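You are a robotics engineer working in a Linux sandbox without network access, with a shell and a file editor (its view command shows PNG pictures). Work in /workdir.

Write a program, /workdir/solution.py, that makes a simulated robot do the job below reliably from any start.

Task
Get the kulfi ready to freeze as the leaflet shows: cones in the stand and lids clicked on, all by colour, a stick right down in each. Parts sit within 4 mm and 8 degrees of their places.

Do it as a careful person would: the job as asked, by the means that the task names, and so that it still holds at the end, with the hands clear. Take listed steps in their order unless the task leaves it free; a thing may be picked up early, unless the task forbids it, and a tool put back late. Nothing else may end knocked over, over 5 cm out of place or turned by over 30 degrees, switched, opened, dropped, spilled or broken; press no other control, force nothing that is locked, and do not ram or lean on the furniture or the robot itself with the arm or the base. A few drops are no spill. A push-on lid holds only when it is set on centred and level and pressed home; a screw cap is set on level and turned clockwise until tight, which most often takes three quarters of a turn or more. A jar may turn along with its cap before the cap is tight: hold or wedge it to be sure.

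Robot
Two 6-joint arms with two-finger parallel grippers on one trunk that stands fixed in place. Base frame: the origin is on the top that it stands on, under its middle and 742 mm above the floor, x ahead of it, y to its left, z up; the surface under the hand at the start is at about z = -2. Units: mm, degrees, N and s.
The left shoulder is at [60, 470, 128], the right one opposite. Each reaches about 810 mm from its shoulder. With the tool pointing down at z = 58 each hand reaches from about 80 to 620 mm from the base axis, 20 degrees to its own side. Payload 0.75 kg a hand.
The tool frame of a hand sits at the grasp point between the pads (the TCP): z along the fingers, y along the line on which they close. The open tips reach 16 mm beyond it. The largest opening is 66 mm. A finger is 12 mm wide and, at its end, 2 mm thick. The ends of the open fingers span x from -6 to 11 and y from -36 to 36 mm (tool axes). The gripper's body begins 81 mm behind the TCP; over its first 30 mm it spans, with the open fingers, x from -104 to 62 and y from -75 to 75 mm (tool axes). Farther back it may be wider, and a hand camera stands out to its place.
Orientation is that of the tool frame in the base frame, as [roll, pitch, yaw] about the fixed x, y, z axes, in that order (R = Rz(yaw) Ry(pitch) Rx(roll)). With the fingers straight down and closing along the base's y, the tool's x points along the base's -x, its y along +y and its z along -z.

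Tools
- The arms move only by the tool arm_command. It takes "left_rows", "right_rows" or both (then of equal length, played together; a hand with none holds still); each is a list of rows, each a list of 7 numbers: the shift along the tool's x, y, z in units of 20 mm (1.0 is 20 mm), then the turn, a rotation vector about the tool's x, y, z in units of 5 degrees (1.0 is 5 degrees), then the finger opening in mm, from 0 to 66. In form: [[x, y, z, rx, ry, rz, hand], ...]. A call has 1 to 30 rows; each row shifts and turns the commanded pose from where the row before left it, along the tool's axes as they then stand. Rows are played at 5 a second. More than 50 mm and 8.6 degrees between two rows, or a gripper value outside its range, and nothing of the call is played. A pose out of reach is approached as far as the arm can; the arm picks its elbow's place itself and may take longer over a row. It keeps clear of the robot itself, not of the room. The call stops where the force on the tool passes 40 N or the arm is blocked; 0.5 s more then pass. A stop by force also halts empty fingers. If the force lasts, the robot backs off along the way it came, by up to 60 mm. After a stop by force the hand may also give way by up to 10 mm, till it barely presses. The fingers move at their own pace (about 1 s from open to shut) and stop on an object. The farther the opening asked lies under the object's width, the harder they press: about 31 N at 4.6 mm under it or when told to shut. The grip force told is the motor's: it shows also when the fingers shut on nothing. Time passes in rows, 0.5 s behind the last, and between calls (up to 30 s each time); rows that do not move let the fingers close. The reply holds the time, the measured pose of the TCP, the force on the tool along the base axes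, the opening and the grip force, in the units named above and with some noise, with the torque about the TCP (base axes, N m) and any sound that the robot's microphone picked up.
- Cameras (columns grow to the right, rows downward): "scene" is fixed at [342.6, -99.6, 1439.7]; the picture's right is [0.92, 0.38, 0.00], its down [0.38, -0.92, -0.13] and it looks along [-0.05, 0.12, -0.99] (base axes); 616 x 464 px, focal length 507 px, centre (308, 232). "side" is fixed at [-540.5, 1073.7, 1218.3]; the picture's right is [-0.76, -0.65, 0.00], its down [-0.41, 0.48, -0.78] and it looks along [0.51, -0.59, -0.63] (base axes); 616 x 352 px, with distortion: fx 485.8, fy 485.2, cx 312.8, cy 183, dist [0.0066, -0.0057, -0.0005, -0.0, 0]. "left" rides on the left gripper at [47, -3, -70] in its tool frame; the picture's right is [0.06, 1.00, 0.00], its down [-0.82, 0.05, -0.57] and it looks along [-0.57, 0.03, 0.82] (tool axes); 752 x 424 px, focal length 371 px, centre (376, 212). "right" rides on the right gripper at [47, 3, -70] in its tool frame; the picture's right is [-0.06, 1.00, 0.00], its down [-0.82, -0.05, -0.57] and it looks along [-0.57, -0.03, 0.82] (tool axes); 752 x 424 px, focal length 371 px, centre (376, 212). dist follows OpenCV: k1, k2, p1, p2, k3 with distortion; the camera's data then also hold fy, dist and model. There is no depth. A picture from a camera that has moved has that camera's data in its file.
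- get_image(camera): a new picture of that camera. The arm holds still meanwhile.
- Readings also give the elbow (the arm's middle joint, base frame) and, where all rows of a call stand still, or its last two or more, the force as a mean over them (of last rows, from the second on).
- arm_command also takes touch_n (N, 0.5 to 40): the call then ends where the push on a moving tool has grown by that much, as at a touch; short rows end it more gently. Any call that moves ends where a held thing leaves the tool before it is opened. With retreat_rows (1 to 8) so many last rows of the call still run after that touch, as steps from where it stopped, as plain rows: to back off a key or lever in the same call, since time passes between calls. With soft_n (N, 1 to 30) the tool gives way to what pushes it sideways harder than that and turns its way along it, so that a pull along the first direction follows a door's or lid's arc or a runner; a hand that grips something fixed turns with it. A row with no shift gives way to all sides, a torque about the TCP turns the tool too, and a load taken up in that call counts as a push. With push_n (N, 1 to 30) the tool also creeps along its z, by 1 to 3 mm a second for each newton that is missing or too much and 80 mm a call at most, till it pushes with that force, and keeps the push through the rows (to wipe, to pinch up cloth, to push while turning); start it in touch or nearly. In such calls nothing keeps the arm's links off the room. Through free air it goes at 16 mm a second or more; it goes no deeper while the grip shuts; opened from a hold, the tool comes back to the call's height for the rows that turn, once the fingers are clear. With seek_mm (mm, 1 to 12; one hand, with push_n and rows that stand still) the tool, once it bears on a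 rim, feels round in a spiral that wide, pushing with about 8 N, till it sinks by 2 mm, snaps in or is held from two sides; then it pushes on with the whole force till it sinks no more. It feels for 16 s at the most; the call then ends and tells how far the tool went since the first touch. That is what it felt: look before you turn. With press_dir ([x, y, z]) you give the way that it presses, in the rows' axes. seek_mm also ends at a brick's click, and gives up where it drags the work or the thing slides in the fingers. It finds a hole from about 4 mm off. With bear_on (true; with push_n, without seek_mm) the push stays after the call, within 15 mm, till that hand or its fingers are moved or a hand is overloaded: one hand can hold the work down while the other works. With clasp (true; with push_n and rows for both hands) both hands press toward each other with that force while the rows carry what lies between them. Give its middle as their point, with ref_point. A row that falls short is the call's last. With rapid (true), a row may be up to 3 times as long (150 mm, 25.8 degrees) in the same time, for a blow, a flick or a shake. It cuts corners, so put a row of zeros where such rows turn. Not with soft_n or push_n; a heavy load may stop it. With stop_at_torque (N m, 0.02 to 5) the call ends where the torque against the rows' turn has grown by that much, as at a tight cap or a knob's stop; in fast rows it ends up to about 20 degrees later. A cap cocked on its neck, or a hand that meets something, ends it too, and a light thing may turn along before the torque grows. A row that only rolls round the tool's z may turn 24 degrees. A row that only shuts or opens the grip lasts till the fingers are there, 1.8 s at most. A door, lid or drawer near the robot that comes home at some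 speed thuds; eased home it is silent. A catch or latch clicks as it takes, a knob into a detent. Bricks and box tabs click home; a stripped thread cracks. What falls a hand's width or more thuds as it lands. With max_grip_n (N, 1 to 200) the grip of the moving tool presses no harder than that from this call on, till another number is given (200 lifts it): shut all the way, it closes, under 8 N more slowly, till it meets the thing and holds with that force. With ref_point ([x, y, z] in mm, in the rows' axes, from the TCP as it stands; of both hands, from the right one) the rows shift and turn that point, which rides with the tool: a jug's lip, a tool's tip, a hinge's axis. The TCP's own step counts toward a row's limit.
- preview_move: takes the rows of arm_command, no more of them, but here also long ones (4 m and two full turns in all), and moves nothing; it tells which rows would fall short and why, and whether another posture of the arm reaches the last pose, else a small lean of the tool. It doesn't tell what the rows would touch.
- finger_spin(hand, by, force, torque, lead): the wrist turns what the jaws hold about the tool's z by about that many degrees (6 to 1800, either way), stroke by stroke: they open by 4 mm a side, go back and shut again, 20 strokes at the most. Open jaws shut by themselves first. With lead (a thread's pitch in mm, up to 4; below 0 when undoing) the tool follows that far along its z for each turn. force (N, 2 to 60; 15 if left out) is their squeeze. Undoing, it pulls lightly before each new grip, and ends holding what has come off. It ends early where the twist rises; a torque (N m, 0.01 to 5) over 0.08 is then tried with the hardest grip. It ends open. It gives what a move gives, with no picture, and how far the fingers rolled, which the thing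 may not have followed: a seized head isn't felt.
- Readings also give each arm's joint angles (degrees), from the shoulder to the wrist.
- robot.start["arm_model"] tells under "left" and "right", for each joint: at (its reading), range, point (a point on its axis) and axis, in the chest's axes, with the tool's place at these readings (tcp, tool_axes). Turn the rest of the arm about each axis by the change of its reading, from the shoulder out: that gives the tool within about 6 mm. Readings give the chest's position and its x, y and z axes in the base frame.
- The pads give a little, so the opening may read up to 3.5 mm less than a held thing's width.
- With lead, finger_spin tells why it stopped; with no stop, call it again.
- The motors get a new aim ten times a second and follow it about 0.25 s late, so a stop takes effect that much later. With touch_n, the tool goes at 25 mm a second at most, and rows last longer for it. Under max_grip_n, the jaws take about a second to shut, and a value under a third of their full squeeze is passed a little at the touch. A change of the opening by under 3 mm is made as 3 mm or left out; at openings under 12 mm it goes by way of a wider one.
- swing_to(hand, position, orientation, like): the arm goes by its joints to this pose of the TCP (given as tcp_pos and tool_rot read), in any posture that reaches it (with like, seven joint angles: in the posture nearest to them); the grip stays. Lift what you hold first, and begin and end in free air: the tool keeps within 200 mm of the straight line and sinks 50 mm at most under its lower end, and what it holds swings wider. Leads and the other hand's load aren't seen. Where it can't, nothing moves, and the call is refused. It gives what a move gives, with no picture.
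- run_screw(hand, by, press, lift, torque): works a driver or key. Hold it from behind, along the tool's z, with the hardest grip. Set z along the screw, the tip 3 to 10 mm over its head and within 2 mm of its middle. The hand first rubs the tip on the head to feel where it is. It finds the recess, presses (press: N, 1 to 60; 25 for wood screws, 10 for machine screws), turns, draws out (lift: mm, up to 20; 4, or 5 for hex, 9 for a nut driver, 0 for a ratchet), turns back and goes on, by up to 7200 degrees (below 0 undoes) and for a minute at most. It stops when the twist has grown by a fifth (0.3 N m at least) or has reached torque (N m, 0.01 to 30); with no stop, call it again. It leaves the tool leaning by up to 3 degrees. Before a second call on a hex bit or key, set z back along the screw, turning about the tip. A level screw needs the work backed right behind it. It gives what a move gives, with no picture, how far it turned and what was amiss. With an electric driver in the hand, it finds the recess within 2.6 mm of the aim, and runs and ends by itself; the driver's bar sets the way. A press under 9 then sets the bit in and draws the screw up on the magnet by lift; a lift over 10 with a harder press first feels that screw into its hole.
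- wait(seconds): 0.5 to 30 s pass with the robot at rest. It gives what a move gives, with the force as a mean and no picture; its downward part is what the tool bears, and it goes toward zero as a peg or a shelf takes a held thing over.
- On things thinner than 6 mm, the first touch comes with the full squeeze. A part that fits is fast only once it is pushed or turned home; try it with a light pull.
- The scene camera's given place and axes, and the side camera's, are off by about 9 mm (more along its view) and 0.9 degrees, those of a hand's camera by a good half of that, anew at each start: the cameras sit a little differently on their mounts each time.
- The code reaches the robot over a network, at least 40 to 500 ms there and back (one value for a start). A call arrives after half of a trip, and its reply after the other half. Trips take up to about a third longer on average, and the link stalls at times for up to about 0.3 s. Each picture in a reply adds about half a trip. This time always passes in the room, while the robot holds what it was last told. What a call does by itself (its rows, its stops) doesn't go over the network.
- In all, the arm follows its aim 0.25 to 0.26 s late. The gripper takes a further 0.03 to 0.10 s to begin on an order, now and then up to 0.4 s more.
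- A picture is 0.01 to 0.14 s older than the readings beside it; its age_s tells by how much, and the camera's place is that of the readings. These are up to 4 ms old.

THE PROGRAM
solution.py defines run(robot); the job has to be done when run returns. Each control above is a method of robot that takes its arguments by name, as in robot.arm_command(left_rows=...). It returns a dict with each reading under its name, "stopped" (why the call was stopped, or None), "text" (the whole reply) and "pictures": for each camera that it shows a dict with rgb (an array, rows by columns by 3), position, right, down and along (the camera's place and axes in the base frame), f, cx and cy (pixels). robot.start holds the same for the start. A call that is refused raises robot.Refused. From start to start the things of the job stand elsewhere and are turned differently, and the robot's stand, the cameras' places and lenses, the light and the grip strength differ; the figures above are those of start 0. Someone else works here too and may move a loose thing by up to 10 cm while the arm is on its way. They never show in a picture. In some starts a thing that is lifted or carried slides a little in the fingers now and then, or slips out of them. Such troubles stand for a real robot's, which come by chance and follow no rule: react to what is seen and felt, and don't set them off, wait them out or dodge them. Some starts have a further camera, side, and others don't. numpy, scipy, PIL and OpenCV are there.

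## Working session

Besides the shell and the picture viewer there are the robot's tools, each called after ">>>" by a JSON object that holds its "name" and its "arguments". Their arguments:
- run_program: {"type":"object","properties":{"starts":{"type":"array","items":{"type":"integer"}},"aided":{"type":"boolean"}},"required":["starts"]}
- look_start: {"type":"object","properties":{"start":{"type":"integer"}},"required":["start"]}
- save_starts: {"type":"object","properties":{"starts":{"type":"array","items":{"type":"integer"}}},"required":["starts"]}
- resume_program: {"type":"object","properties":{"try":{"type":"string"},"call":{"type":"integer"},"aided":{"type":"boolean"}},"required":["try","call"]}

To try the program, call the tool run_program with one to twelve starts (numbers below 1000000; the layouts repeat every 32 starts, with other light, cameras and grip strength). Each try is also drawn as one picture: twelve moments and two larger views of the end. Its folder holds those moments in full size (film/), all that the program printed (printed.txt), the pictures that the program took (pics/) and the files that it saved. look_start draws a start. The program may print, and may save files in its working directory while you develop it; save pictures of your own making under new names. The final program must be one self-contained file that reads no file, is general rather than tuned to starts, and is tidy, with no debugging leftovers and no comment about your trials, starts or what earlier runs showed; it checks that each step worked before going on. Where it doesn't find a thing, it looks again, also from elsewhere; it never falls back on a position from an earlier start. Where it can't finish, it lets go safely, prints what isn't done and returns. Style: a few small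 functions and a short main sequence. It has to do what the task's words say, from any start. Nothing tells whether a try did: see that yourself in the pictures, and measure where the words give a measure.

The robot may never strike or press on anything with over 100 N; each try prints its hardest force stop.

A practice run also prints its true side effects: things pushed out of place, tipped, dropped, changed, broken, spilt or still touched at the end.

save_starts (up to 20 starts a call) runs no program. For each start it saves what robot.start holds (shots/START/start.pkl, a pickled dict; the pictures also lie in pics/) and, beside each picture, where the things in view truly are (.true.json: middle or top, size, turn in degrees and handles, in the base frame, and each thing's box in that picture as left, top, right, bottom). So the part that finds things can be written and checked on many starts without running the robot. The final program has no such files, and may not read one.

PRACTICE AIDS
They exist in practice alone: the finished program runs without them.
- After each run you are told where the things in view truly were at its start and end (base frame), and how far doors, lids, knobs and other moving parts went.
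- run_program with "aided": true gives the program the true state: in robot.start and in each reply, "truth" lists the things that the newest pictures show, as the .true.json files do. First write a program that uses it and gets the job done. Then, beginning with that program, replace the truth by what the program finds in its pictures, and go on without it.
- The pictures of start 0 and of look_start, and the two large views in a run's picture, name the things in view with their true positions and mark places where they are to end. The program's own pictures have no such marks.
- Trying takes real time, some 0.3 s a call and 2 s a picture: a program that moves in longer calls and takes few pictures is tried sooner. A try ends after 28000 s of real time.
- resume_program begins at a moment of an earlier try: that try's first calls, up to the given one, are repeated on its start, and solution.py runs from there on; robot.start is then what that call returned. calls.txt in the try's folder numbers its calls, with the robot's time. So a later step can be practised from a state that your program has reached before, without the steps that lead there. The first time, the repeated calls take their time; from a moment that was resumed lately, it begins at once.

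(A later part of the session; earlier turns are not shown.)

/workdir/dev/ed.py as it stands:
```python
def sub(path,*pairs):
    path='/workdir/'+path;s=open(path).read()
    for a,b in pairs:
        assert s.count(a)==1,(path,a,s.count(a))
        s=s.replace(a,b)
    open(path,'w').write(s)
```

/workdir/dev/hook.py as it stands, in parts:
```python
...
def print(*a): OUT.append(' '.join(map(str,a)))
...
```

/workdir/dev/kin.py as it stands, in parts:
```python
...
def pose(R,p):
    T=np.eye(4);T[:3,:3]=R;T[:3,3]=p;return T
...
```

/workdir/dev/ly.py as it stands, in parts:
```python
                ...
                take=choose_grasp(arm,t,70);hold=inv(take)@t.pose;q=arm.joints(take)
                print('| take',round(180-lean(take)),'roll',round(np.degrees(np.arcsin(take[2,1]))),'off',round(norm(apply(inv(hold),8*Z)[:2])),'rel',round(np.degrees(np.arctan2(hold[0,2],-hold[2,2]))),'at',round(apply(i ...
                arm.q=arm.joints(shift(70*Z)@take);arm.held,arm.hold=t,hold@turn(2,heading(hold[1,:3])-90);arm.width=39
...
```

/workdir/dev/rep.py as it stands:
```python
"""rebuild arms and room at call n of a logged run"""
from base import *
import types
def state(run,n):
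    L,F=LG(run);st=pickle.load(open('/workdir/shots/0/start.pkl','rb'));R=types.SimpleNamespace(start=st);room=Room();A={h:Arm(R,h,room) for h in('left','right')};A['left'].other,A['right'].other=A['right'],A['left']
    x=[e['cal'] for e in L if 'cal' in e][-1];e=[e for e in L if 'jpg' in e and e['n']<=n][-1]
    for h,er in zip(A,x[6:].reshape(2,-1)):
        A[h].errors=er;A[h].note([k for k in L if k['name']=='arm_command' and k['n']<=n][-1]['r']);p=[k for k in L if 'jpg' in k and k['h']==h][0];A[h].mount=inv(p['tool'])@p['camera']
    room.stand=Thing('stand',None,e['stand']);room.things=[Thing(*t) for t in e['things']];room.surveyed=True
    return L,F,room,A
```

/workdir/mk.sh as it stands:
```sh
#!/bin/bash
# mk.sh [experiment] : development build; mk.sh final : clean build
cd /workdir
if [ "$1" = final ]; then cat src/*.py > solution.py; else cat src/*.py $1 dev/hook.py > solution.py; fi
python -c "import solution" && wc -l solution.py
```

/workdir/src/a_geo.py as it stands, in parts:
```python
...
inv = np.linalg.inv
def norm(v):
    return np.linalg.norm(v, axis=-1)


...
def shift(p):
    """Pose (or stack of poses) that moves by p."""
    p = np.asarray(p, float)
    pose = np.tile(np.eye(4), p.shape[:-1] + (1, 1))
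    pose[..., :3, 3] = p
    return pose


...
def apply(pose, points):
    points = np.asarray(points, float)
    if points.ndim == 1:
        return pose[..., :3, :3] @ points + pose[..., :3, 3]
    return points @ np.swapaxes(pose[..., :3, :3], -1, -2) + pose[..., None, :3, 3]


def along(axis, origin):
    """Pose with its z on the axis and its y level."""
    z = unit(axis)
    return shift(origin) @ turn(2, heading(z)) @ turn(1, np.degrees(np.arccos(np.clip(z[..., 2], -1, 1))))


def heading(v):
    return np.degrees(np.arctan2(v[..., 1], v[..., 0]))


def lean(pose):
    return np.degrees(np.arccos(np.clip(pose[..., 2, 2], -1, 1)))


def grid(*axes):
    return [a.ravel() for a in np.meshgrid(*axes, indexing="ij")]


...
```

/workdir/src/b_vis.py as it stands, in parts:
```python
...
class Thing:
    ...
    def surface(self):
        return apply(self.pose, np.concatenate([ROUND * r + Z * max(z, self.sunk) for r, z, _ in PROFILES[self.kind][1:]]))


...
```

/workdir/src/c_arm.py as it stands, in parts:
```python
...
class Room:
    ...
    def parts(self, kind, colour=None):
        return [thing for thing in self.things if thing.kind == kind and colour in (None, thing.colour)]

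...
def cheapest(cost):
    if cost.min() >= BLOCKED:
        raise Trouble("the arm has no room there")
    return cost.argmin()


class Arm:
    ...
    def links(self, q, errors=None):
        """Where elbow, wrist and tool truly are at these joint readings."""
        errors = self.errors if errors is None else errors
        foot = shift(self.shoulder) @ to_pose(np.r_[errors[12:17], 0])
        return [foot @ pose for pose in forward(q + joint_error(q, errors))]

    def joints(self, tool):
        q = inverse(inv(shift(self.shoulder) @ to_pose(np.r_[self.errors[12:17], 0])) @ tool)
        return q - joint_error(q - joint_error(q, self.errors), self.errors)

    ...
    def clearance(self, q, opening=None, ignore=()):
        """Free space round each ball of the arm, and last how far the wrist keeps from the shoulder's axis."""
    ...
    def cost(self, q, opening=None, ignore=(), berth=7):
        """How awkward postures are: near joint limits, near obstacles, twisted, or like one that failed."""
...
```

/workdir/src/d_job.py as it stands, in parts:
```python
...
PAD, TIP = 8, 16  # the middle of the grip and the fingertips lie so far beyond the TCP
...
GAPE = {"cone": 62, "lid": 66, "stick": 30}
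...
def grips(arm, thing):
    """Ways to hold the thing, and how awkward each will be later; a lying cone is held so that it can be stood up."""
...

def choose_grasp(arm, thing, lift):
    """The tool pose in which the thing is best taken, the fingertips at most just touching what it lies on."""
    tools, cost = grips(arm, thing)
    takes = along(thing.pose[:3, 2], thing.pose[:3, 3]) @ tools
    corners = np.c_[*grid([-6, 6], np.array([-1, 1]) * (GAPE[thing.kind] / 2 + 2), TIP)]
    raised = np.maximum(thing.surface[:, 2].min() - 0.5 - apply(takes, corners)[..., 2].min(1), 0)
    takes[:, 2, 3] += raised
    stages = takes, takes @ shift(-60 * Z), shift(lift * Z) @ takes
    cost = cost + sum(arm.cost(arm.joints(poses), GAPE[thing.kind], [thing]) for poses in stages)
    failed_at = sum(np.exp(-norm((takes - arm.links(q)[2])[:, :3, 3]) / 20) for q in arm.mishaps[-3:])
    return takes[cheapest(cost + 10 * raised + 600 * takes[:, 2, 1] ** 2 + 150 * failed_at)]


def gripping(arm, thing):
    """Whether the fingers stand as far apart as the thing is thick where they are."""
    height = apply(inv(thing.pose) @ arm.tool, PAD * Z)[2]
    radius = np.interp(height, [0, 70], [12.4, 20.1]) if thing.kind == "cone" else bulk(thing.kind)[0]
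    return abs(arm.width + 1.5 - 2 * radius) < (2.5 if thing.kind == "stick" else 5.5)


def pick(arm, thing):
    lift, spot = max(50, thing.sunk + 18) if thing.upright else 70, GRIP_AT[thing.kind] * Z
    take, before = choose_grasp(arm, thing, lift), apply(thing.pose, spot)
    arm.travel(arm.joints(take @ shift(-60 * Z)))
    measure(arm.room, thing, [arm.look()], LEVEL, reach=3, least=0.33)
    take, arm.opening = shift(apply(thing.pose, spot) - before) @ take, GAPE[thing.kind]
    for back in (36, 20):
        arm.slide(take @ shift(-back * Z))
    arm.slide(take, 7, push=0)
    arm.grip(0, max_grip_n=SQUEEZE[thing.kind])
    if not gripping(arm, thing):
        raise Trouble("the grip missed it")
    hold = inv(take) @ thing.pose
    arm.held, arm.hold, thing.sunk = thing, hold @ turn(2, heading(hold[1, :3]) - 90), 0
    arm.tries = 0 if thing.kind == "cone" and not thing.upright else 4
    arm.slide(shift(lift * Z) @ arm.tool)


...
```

```bash
cd /workdir && cat dev/mock.py; grep -n -A14 "cone brown" runs/mock_start8/out.txt | cut -c1-170 | head -60
```

```text
"""crude kinematic stand-in for the simulator"""
import sys,json,pickle,os
sys.path.insert(0,'/workdir');import solution as S
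from solution import *
PROFILES['sleeve']=[(20, 0, 0), (8, 0, 1), (8, 32, 1), (4, 32, 1), (4, 31, 0)]
RGB=dict(blue=(50,100,220),pink=(240,110,160),green=(60,180,65),brown=(140,80,50),orange=(245,135,55))
LAY=json.load(open('/workdir/dev/layouts.json'))
class Mock:
    class Refused(Exception): pass
    def __init__(s,n):
        rng=s.rng=np.random.default_rng(n);st=pickle.load(open(f'/workdir/shots/{n}/start.pkl','rb'));s.t=0;s.things=[];s.held={};s.C={};s.w={};s.mount={};s.worst=(99,);s.pics=0
        T=LAY[str(n)];t=[t for t in T if t['name']=='kulfi stand'][0];s.stand=shift([*t['centre'][:2],t['foot_top_z'][1]])@turn(2,t['yaw']);s.z=t['foot_top_z'][0]
        for t in T:
            k=t['name'].split()[-1]
            if k in('cone','lid'):
                c=np.array(t['centre']);az=heading(c-[370,310*np.sign(c[1]),0])+rng.uniform(-50,50)
                s.things.append(Thing(k,t['name'].split()[0],shift(c)@turn(2,az)@turn(1,t['tilt'])@shift(-Z*t['size'][2]/2)))
        K=sorted([t for t in T if t['name']=='kulfi stick'],key=lambda t:t['centre'][0]);d=turn(2,K[0]['yaw']+90)[:3,0]
        for i in range(5):
            p=np.r_[K[0]['centre'][:2],s.z+10]+d*50*i;s.things+=[Thing('stick',None,shift(p)),Thing('sleeve',None,shift(p))]
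        s.board=shift(p-d*100)@turn(2,K[0]['yaw']+90)
        for k,sg in(('cone',1),('lid',-1)):
            for c in HUES:
                while not any(t.kind==k and t.colour==c for t in s.things):
                    p=np.r_[rng.uniform(180,450),sg*rng.uniform(200,330),s.z]
                    if min(norm((t.pose[:3,3]-p)[:2]) for t in s.things)>70 and norm(p-s.stand[:3,3])>170: s.things.append(Thing(k,c,shift(p)))
        for h in('left','right'):
            r,p,y=st[h+'_tool_rot'];s.C[h]=shift(st[h+'_tcp_pos'])@turn(2,y)@turn(1,p)@turn(0,r);s.w[h]=66.;P=st['pictures'][h]
            c=shift(P['position']);c[:3,:3]=np.c_[P['right'],P['down'],P['along']];s.mount[h]=to_pose(to_step(inv(s.C[h])@c))
        s.sh={h:shift([60,470*g,128]) for h,g in(('left',1),('right',-1))}
        s.q={h:inverse(inv(s.sh[h])@s.C[h]) for h in s.C};s.C={h:s.sh[h]@forward(s.q[h]-[0,.8,.4,0,0,0])[2] for h in s.C}
        s.start=dict(s.reply(),pictures=st['pictures'])
    def T(s,h): return s.sh[h]@forward(s.q[h])[2]
    def truth(s):
        return [dict(name='kulfi stand',centre=(s.stand[:3,3]-27*Z).tolist(),yaw=heading(s.stand[:3,0]),tilt=0,foot_top_z=[s.z,s.z+54])]+[dict(name=(t.colour+' ' if t.colour else '')+'kulfi '+t.kind,centre=apply(t.pose,Z*bulk(t.kind)[1]/2).round().tolist(),tilt=round(lean(t.pose)),yaw=0) for t in s.things if t.kind!='sleeve']
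    def reply(s,text=''):
        r=dict(stopped=None,text=text,clock=s.t,truth=s.truth())
        for h in s.q:
            T=s.T(h);r.update({h+'_tcp_pos':T[:3,3].round(1).tolist(),h+'_tool_rot':Rotation.from_matrix(T[:3,:3]).as_euler('xyz',degrees=True).round(1).tolist(),h+'_grip_width':s.w[h],h+'_force':[0,0,0],h+'_wrist_torque':[0,0,0],h+'_grasp_force':0})
        return r
    def arm_command(s,left_rows=None,right_rows=None,**kw):
        h,rows=('left',left_rows) if left_rows else ('right',right_rows)
        text=''
        if not 0<len(rows)<=30: raise s.Refused('rows')
        for r in np.array(rows,float):
            if norm(r[:3])>2.5 or norm(r[3:6])>1.72 or not 0<=r[6]<=66 or not np.isfinite(r).all(): raise s.Refused(str(r))
            s.C[h]=s.C[h]@to_pose(r[:6]*[20,20,20,5,5,5]);a=inverse(inv(s.sh[h])@s.C[h]);a=a+SAG*load(a+SAG*load(a));fr=command(a,1)-command(a);old=s.q[h];s.q[h]=np.clip(s.q[h],a-fr,a+fr);s.t+=.2;T=s.T(h)
            if h not in s.held and r[6]==26 and apply(T,16*Z)[2]<s.stand[2,3]+36: s.q[h]=old;T=s.T(h);text='heard: snap'
            if h in s.held:
                t,g=s.held[h];t.pose=T@g
                if r[6]>s.w[h]: del s.held[h];s.drop(t)
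            if h not in s.held:
                for t in s.things:
                    l=apply(inv(t.pose)@T,8*Z);R,H=bulk(t.kind);R=np.interp(l[2],[0,70],[12.4,20.1]) if t.kind=='cone' else R
                    if t.kind!='sleeve' and norm(l[:2])<7 and 0<l[2]<H and r[6]<2*R-2<s.w[h]: s.held[h]=t,inv(T)@t.pose;s.w[h]=2*R-2;break
                else: s.w[h]=r[6]
        if kw.get('max_grip_n')==5 and h in s.held: t=s.held[h][0];t.pose=shift(apply(T,8*Z)-72*Z);s.held[h]=t,inv(T)@t.pose
        s.t+=.7;return s.reply(text)
    def drop(s,t):
        l=apply(inv(s.stand),t.pose[:3,3]);c=min(HOLES,key=lambda c:norm((HOLES[c]-l)[:2]));d=norm((HOLES[c]-l)[:2])
        if d<dict(cone=7,lid=3,stick=5)[t.kind] and lean(t.pose)<15: t.pose=s.stand@shift(HOLES[c]+Z*dict(cone=-46.5,lid=25.5,stick=-43.5)[t.kind])
        else: print('MOCK drop',t.kind,t.colour,round(d,1),round(lean(t.pose)));t.pose=shift([*t.pose[:2,3],s.z]) if lean(t.pose)<20 else t.pose
    def get_image(s,camera):
        h=camera;C=s.T(h)@s.mount[h];eye=C[:3,3];im=np.full((424,752,3),(110,118,110),np.uint8);s.pics+=1
        def poly(P,col):
            l=(P-eye)@C[:3,:3]
            if l[:,2].min()>5: cv2.fillConvexPoly(big,cv2.convexHull(np.int32(((l[:,:2]/l[:,2:]*370.8+[376,212])*3-.5)*16)),[int(c) for c in col],8,4)
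        big=cv2.resize(im,None,fx=3,fy=3)
        poly(apply(s.board,[[-140,-30,0],[140,-30,0],[140,200,0],[-140,200,0]]),(215,170,115))
        F=[];plate=s.stand[2,3]-1.5
        for t in s.things+[Thing('ring',c,s.stand@shift(p)) for c,p in HOLES.items()]:
            pr=np.array(PROFILES[t.kind],float);o=turn(2,np.arange(0,361,10))[:,:3,0];e=apply(inv(t.pose),eye);inside=(np.abs(apply(inv(s.stand),t.pose[:3,3])[:2])<[115,75]).all()
            for i in range(t.kind in('ring','sleeve'),len(pr)-1):
                (r0,z0,_),(r1,z1,_)=pr[i:i+2];low=(plate+(45 if t.kind=='stick' else 0) if inside else s.z+42 if t.kind=='stick' and lean(t.pose)<9 else -99)-t.pose[2,3]
                if t.kind in('cone','stick'):
                    if max(z0,z1)<low: continue
                    if z0<low: r0,z0=np.interp(low,[z0,z1],[r0,r1]),low
                A=o*r0+Z*z0;B=o*r1+Z*z1;n=unit(unit(o[1:]+o[:-1])*(z1-z0)-Z*(r1-r0));col=np.array((225,185,115) if t.kind in('stick','sleeve') else RGB[t.colour] if t.kind!='cone' or i==2 else (200,200,200) if i<5 else (220,215,190) if t.colour=='blue' else RGB[t.colour])
                for j in np.flatnonzero(((e-A[:-1])*n).sum(1)>0):
                    P=apply(t.pose,[A[j],A[j+1],B[j+1],B[j]]);F.append((norm(apply(t.pose,Z*bulk(t.kind)[1])-eye)+300*(t.kind=='ring'),-int(z1>=z0),-i,P,col*(.7+.3*(t.pose[2,:3]@n[j]))*(.7 if z1<z0 else 1)))
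        poly(apply(s.stand,[[-115,-75,-1.5],[115,-75,-1.5],[115,75,-1.5],[-115,75,-1.5]]),(190,185,180))
        for f in sorted(F,key=lambda f:(-f[0],-f[1],-f[2])): poly(*f[3:])
        for g in s.q:
            for sd in(-1,1): poly(apply(s.T(g),[[x,sd*(s.w[g]/2+y),z] for z,th in((16,2),(-40,24)) for x in(-6,6) for y in(1,th)]),(25,22,20))
        s.t+=.3;rgb=np.uint8(np.clip(cv2.resize(big,(752,424),interpolation=cv2.INTER_AREA)+s.rng.normal(0,1.5,im.shape),0,255))
        return dict(stopped=None,text='',truth=s.truth(),pictures={h:dict(rgb=rgb,f=370.8,cx=376,cy=212,position=eye,right=C[:3,0],down=C[:3,1],along=C[:3,2])})
if __name__=='__main__':
    for n in sys.argv[1:]:
        os.makedirs(f'/workdir/runs/mock_start{n}',exist_ok=True);os.chdir(f'/workdir/runs/mock_start{n}')
        m=Mock(int(n));S.run(m)
        done=sum(min(norm((apply(inv(m.stand),t.pose[:3,3])-h)[:2]) for h in HOLES.values())<1 for t in m.things)
        print('MOCK',n,'placed',done,'pics',m.pics,'t',round(m.t))
13:[188 438s] cone brown 84 [192.  42.  12.]
14-   M locate cone [191, 193] 0.83 [ 0.2  0.2 -0.4] z -41.5 d[-0.3 -0.2  0.1] tilt 84/83.9 br
15-   M pick cone [195] 0.85 [-0.7 -0.2  0.3] z -41.4 d[ 0.2  0.1 -0.2] tilt 84/83.8 br miss[ 0.1  0.  -0. ]
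16-fit_part: the grip missed it
17:[205 474s] cone brown 84 [192.  42.  11.]
18-   M locate cone [208, 210] 0.82 [ 0.3  0.2 -0.2] z -41.5 d[ 0.  -0.1 -0.1] tilt 84/83.9 br
19-   M pick cone [212] 0.8 [-0.   0.1 -0.3] z -41.8 d[-0.  -0.2  0.3] tilt 84/83.8 br miss[ 0.  -0.   0.1]
20-fit_part: the grip missed it
21:[222 509s] cone brown 84 [192.  42.  11.]
22-   M locate cone [225, 227] 0.87 [ 0.6 -0.4  0.6] z -41.3 d[-0.5  0.2 -0.3] tilt 84/83.8 br
23-   M pick cone [230] 0.72 [-0.6  1.  -0.6] z -41.8 d[ 0.  -0.8  0.2] tilt 84/83.9 br miss[ 0. -0. -0.]
24-fit_part: the grip missed it
25:[240 543s] cone brown 84 [192.  43.  11.]
26-   M locate cone [243, 245] 0.88 [ 0.6 -0.9  0.6] z -41.2 d[-0.5  0.1 -0.4] tilt 84/83.8 br
27-fit_part: the arm has no room there
28:[251 563s] cone brown 84 [193.  42.  12.]
29-   M locate cone [254, 256] 0.81 [-0.4  0.6 -0.1] z -41.1 d[-0.2 -0.5 -0.3] tilt 84/84.0 br
30-   M pick cone [259] 0.76 [-0.2 -0.3 -0.3] z -41.5 d[ 0.  -0.2 -0. ] tilt 84/83.9 br miss[ 0.   0.1 -0.1]
31-fit_part: the grip missed it
32:[269 605s] cone brown 84 [192.  42.  11.]
33-   M locate cone [273, 275] 0.81 [-0.   0.1  0.1] z -41.3 d[ 0.1 -0.3 -0.2] tilt 84/83.9 br
34-   M pick cone [278] 0.79 [ 0.1 -0.4  0.2] z -41.3 d[-0.   0.1 -0.3] tilt 84/83.9 br miss[ 0.1 -0.   0.1]
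35-fit_part: the grip missed it
36:[288 650s] cone brown 84 [192.  42.  12.]
37-   M locate cone [292, 294] 0.81 [-0.   0.1 -0.2] z -41.4 d[ 0.  -0.  -0.1] tilt 84/83.9 br
38-   M pick cone [297] 0.86 [-0.4 -0.2  0.3] z -41.4 d[ 0.2  0.2 -0.3] tilt 84/83.7 br miss[ 0. -0.  0.]
39-fit_part: the grip missed it
40:[307 692s] cone brown 84 [192.  42.  12.]
41-   M locate cone [311, 313] 0.81 [ 0.4  0.2 -0.1] z -41.3 d[-0.  -0.1 -0.2] tilt 84/83.8 br
42-   M pick cone [315] 0.75 [-0.2  0.9 -0.3] z -41.7 d[ 0.2 -1.   0.1] tilt 84/83.8 br miss[-0.   0.  -0.1]
43-fit_part: the grip missed it
44:[325 729s] cone brown 84 [192.  43.  11.]
45-   M locate cone [328, 330] 0.83 [ 0.2 -0.9  0.2] z -41.4 d[ 0.  -0.1 -0.1] tilt 84/83.9 br
46-   M pick cone [332] 0.71 [ 0.1  0.4 -0.3] z -41.8 d[-0.  -0.5  0.2] tilt 84/83.8 br miss[ 0.  0. -0.]
47-fit_part: the grip missed it
48:[342 764s] cone brown 84 [192.  42.  11.]
49-   M locate cone [345, 347] 0.82 [ 0.  -0.4  0.3] z -41.4 d[-0.  -0.1 -0.1] tilt 84/83.9 br
50-fit_part: the arm has no room there
51:[353 786s] cone brown 84 [192.  42.  11.]
52-   M locate cone [356, 358] 0.83 [-0.1  0.  -0. ] z -41.5 d[ 0.  -0.1 -0. ] tilt 84/83.8 br
53-   M pick cone [361] 0.77 [-0.1  0.1 -0.1] z -41.6 d[ 0.1 -0.2  0.1] tilt 84/83.9 br miss[-0.  -0.  -0.1]
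54-fit_part: the grip missed it
55:[371 826s] cone brown 84 [192.  42.  11.]
56-   M locate cone [374, 376] 0.83 [ 0.7 -0.1 -0. ] z -41.6 d[-0.5 -0.2  0.1] tilt 84/83.9 br
57-   M pick cone [379] 0.86 [-0.3 -0.  -0.2] z -41.5 d[-0.2 -0.2  0.2] tilt 84/84.1 br miss[-0. -0. -0.]
58-fit_part: the grip missed it
59-[392 878s] cone green 84 [167. 406.  11.]
60-   M locate cone [394, 396] 0.88 [ 0.2 -0.1 -0.2] z -41.5 d[-0.1  0.5 -0. ] tilt 84/83.9 gr
61-   M pick cone [399] 0.82 [-0.3  0.1 -0.3] z -41.7 d[0.2 0.4 0.3] tilt 84/84.0 gr miss[ 0.  -0.2 -0.1]
62-MOCK drop cone green 259.6 84
63-   M locate cone [411, 413] 0.84 [-0.4  0.2  0.4] z -41.9 d[ 0.4  0.1 -0.6] tilt 84/84.0 gr
64-fit_part: it isn't in its place yet
65-[419 935s] cone green 84 [ 51. 240.  11.]
66-   M locate cone [423, 425] 0.87 [ 0.4 -0.5  0.4] z -41.5 d[ 0.   0.5 -1. ] tilt 84/83.9 gr
67-   M pick cone [427] 0.85 [ 0.2  0.6 -0.3] z -41.7 d[-0.2 -0.  -0.7] tilt 84/84.0 gr miss[-0.  -0.1  0. ]
68-MOCK drop cone green 294.7 0
69-   M locate cone [439, 441] 0.84 [-0.3 -0.2  1. ] z -54.0 d[0.3 0.4 0.5] tilt 0/0.1 gr
```

```bash
cd /workdir/dev && cat > /tmp/a.py <<'E'
import sys;sys.path.insert(0,'/workdir/dev')
from rep import *
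L,F,room,A=state('mock_start8',195);t=room.parts('cone','brown')[0];arm=A['left'];arm.width=66
for c in room.things: print(c.kind,c.colour,c.pose[:3,3].round(),round(lean(c.pose)),round(heading(c.pose[:3,2])))if c.kind in('cone','ring') else 0
take=choose_grasp(arm,t,70);hold=inv(take)@t.pose;q=arm.joints(take)
print('take',round(180-lean(take)),'roll',round(np.degrees(np.arcsin(take[2,1]))),apply(inv(hold),8*Z),q,arm.clearance(q[None],62,[t]).min())
for e in L:
    if 195<e['n']<205: print(e['n'],e.get('where'),e['r'].get('left_grip_width'),e['r'].get('right_grip_width'),apply(inv(t.pose)@e['tool'],8*Z))
E
OMP_NUM_THREADS=1 timeout 500 python /tmp/a.py
```

```text
ring blue [330.  63.  45.] 0 0
ring pink [265.  24.  45.] 0 0
ring green [330. -15.  45.] 0 0
ring brown [265. -54.  45.] 0 0
ring orange [330. -93.  45.] 0 -30
cone green [233. 428.   4.] 84 -162
cone orange [329. -92.  -1.] 0 -77
cone brown [192. 112.   4.] 84 -89
cone blue [418. 381.   2.] 0 136
cone pink [325. 266.   2.] 0 55
take 49 roll -45 [-9.27  0.34 72.98] [-91.58  22.06 117.23  74.26  46.2  123.88] 2.8411798206238927
196 ['pick', 'slide', 'slide', 'play'] 62.0 66.0 [-34.99 -24.    63.77]
197 ['pick', 'slide', 'slide', 'play'] 62.0 66.0 [-23.69 -13.47  67.97]
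198 ['pick', 'slide', 'slide', 'play'] 62.0 66.0 [-9.56 -0.25 73.2 ]
199 ['fit_part', 'fit_part', 'pick', 'grip'] 0.0 66.0 [-9.56 -0.25 73.2 ]
200 ['assemble', 'persist', 'back_off', 'grip'] 0.0 66.0 [-9.56 -0.25 73.2 ]
201 ['assemble', 'persist', 'back_off', 'grip'] 20.0 66.0 [-9.56 -0.25 73.2 ]
202 ['back_off', 'slide', 'slide', 'play'] 20.0 66.0 [-69.22   1.89  79.5 ]
203 ['assemble', 'persist', 'back_off', 'grip'] 20.0 66.0 [-315.99  226.36  559.29]
204 ['assemble', 'persist', 'back_off', 'grip'] 20.0 66.0 [-315.99  226.36  559.29]
```

```bash
cd /workdir/dev && python - <<'E'
from ed import sub
s=open('/workdir/src/d_job.py').read()
a=s.index('def choose_grasp');b=s.index('def gripping')
sub('src/d_job.py',(s[a:b],'''def choose_grasp(arm, thing, lift):
    """The tool pose and opening with which the thing is best taken, the fingertips at most just touching what it lies on."""
    (tools, later), choices, costs = grips(arm, thing), [], []
    for gape, risk in (GAPE[thing.kind], 0), (GAPE[thing.kind] - 11, 60):
        takes = along(thing.pose[:3, 2], thing.pose[:3, 3]) @ tools
        tips = apply(takes, np.c_[*grid([-6, 6], [-gape / 2 - 2, gape / 2 + 2], TIP)])
        raised = np.maximum(thing.surface[:, 2].min() - 0.5 - tips[..., 2].min(1), 0)
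        takes[:, 2, 3] += raised
        crowded = sum(arm.cost(arm.joints(poses), gape, [thing]) for poses in (takes, takes @ shift(-60 * Z), shift(lift * Z) @ takes))
        failed_at = sum(np.exp(-norm((takes - arm.links(q)[2])[:, :3, 3]) / 20) for q in arm.mishaps[-3:])
        choices += [(take, gape) for take in takes]
        costs += [risk + later + crowded + 3 * raised ** 2 + 600 * takes[:, 2, 1] ** 2 + 150 * failed_at]
    return choices[cheapest(np.concatenate(costs))]


'''),
("    take, before = choose_grasp(arm, thing, lift), apply(thing.pose, spot)","    (take, gape), before = choose_grasp(arm, thing, lift), apply(thing.pose, spot)"),
("@ take, GAPE[thing.kind]\n","@ take, gape\n"))
sub('dev/ly.py',("take=choose_grasp","take,gape=choose_grasp"),("'| take',","'| take',gape,"),("q[None],62","q[None],gape"))
E
sed -i 's/^take=choose/take,gape=choose/; s/^print(.take.,/print(gape,/' /tmp/a.py; OMP_NUM_THREADS=1 timeout 100 python /tmp/a.py | grep roll
(OMP_NUM_THREADS=1 timeout 550 python ly.py | grep -E "take 51|TROUBLE") & (cd .. && ./mk.sh dev/x5.py && OMP_NUM_THREADS=1 timeout 500 python dev/mock.py 8 | tail -3); wait
```

```text
51 43 roll 30 [-1.52  0.06 72.16] [-84.34  51.2   59.38  26.36 104.08  -9.07] -1.3929844597452075
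1195 solution.py
The kulfi is ready to freeze.
[783 1718s] cpu 231 real 234
```

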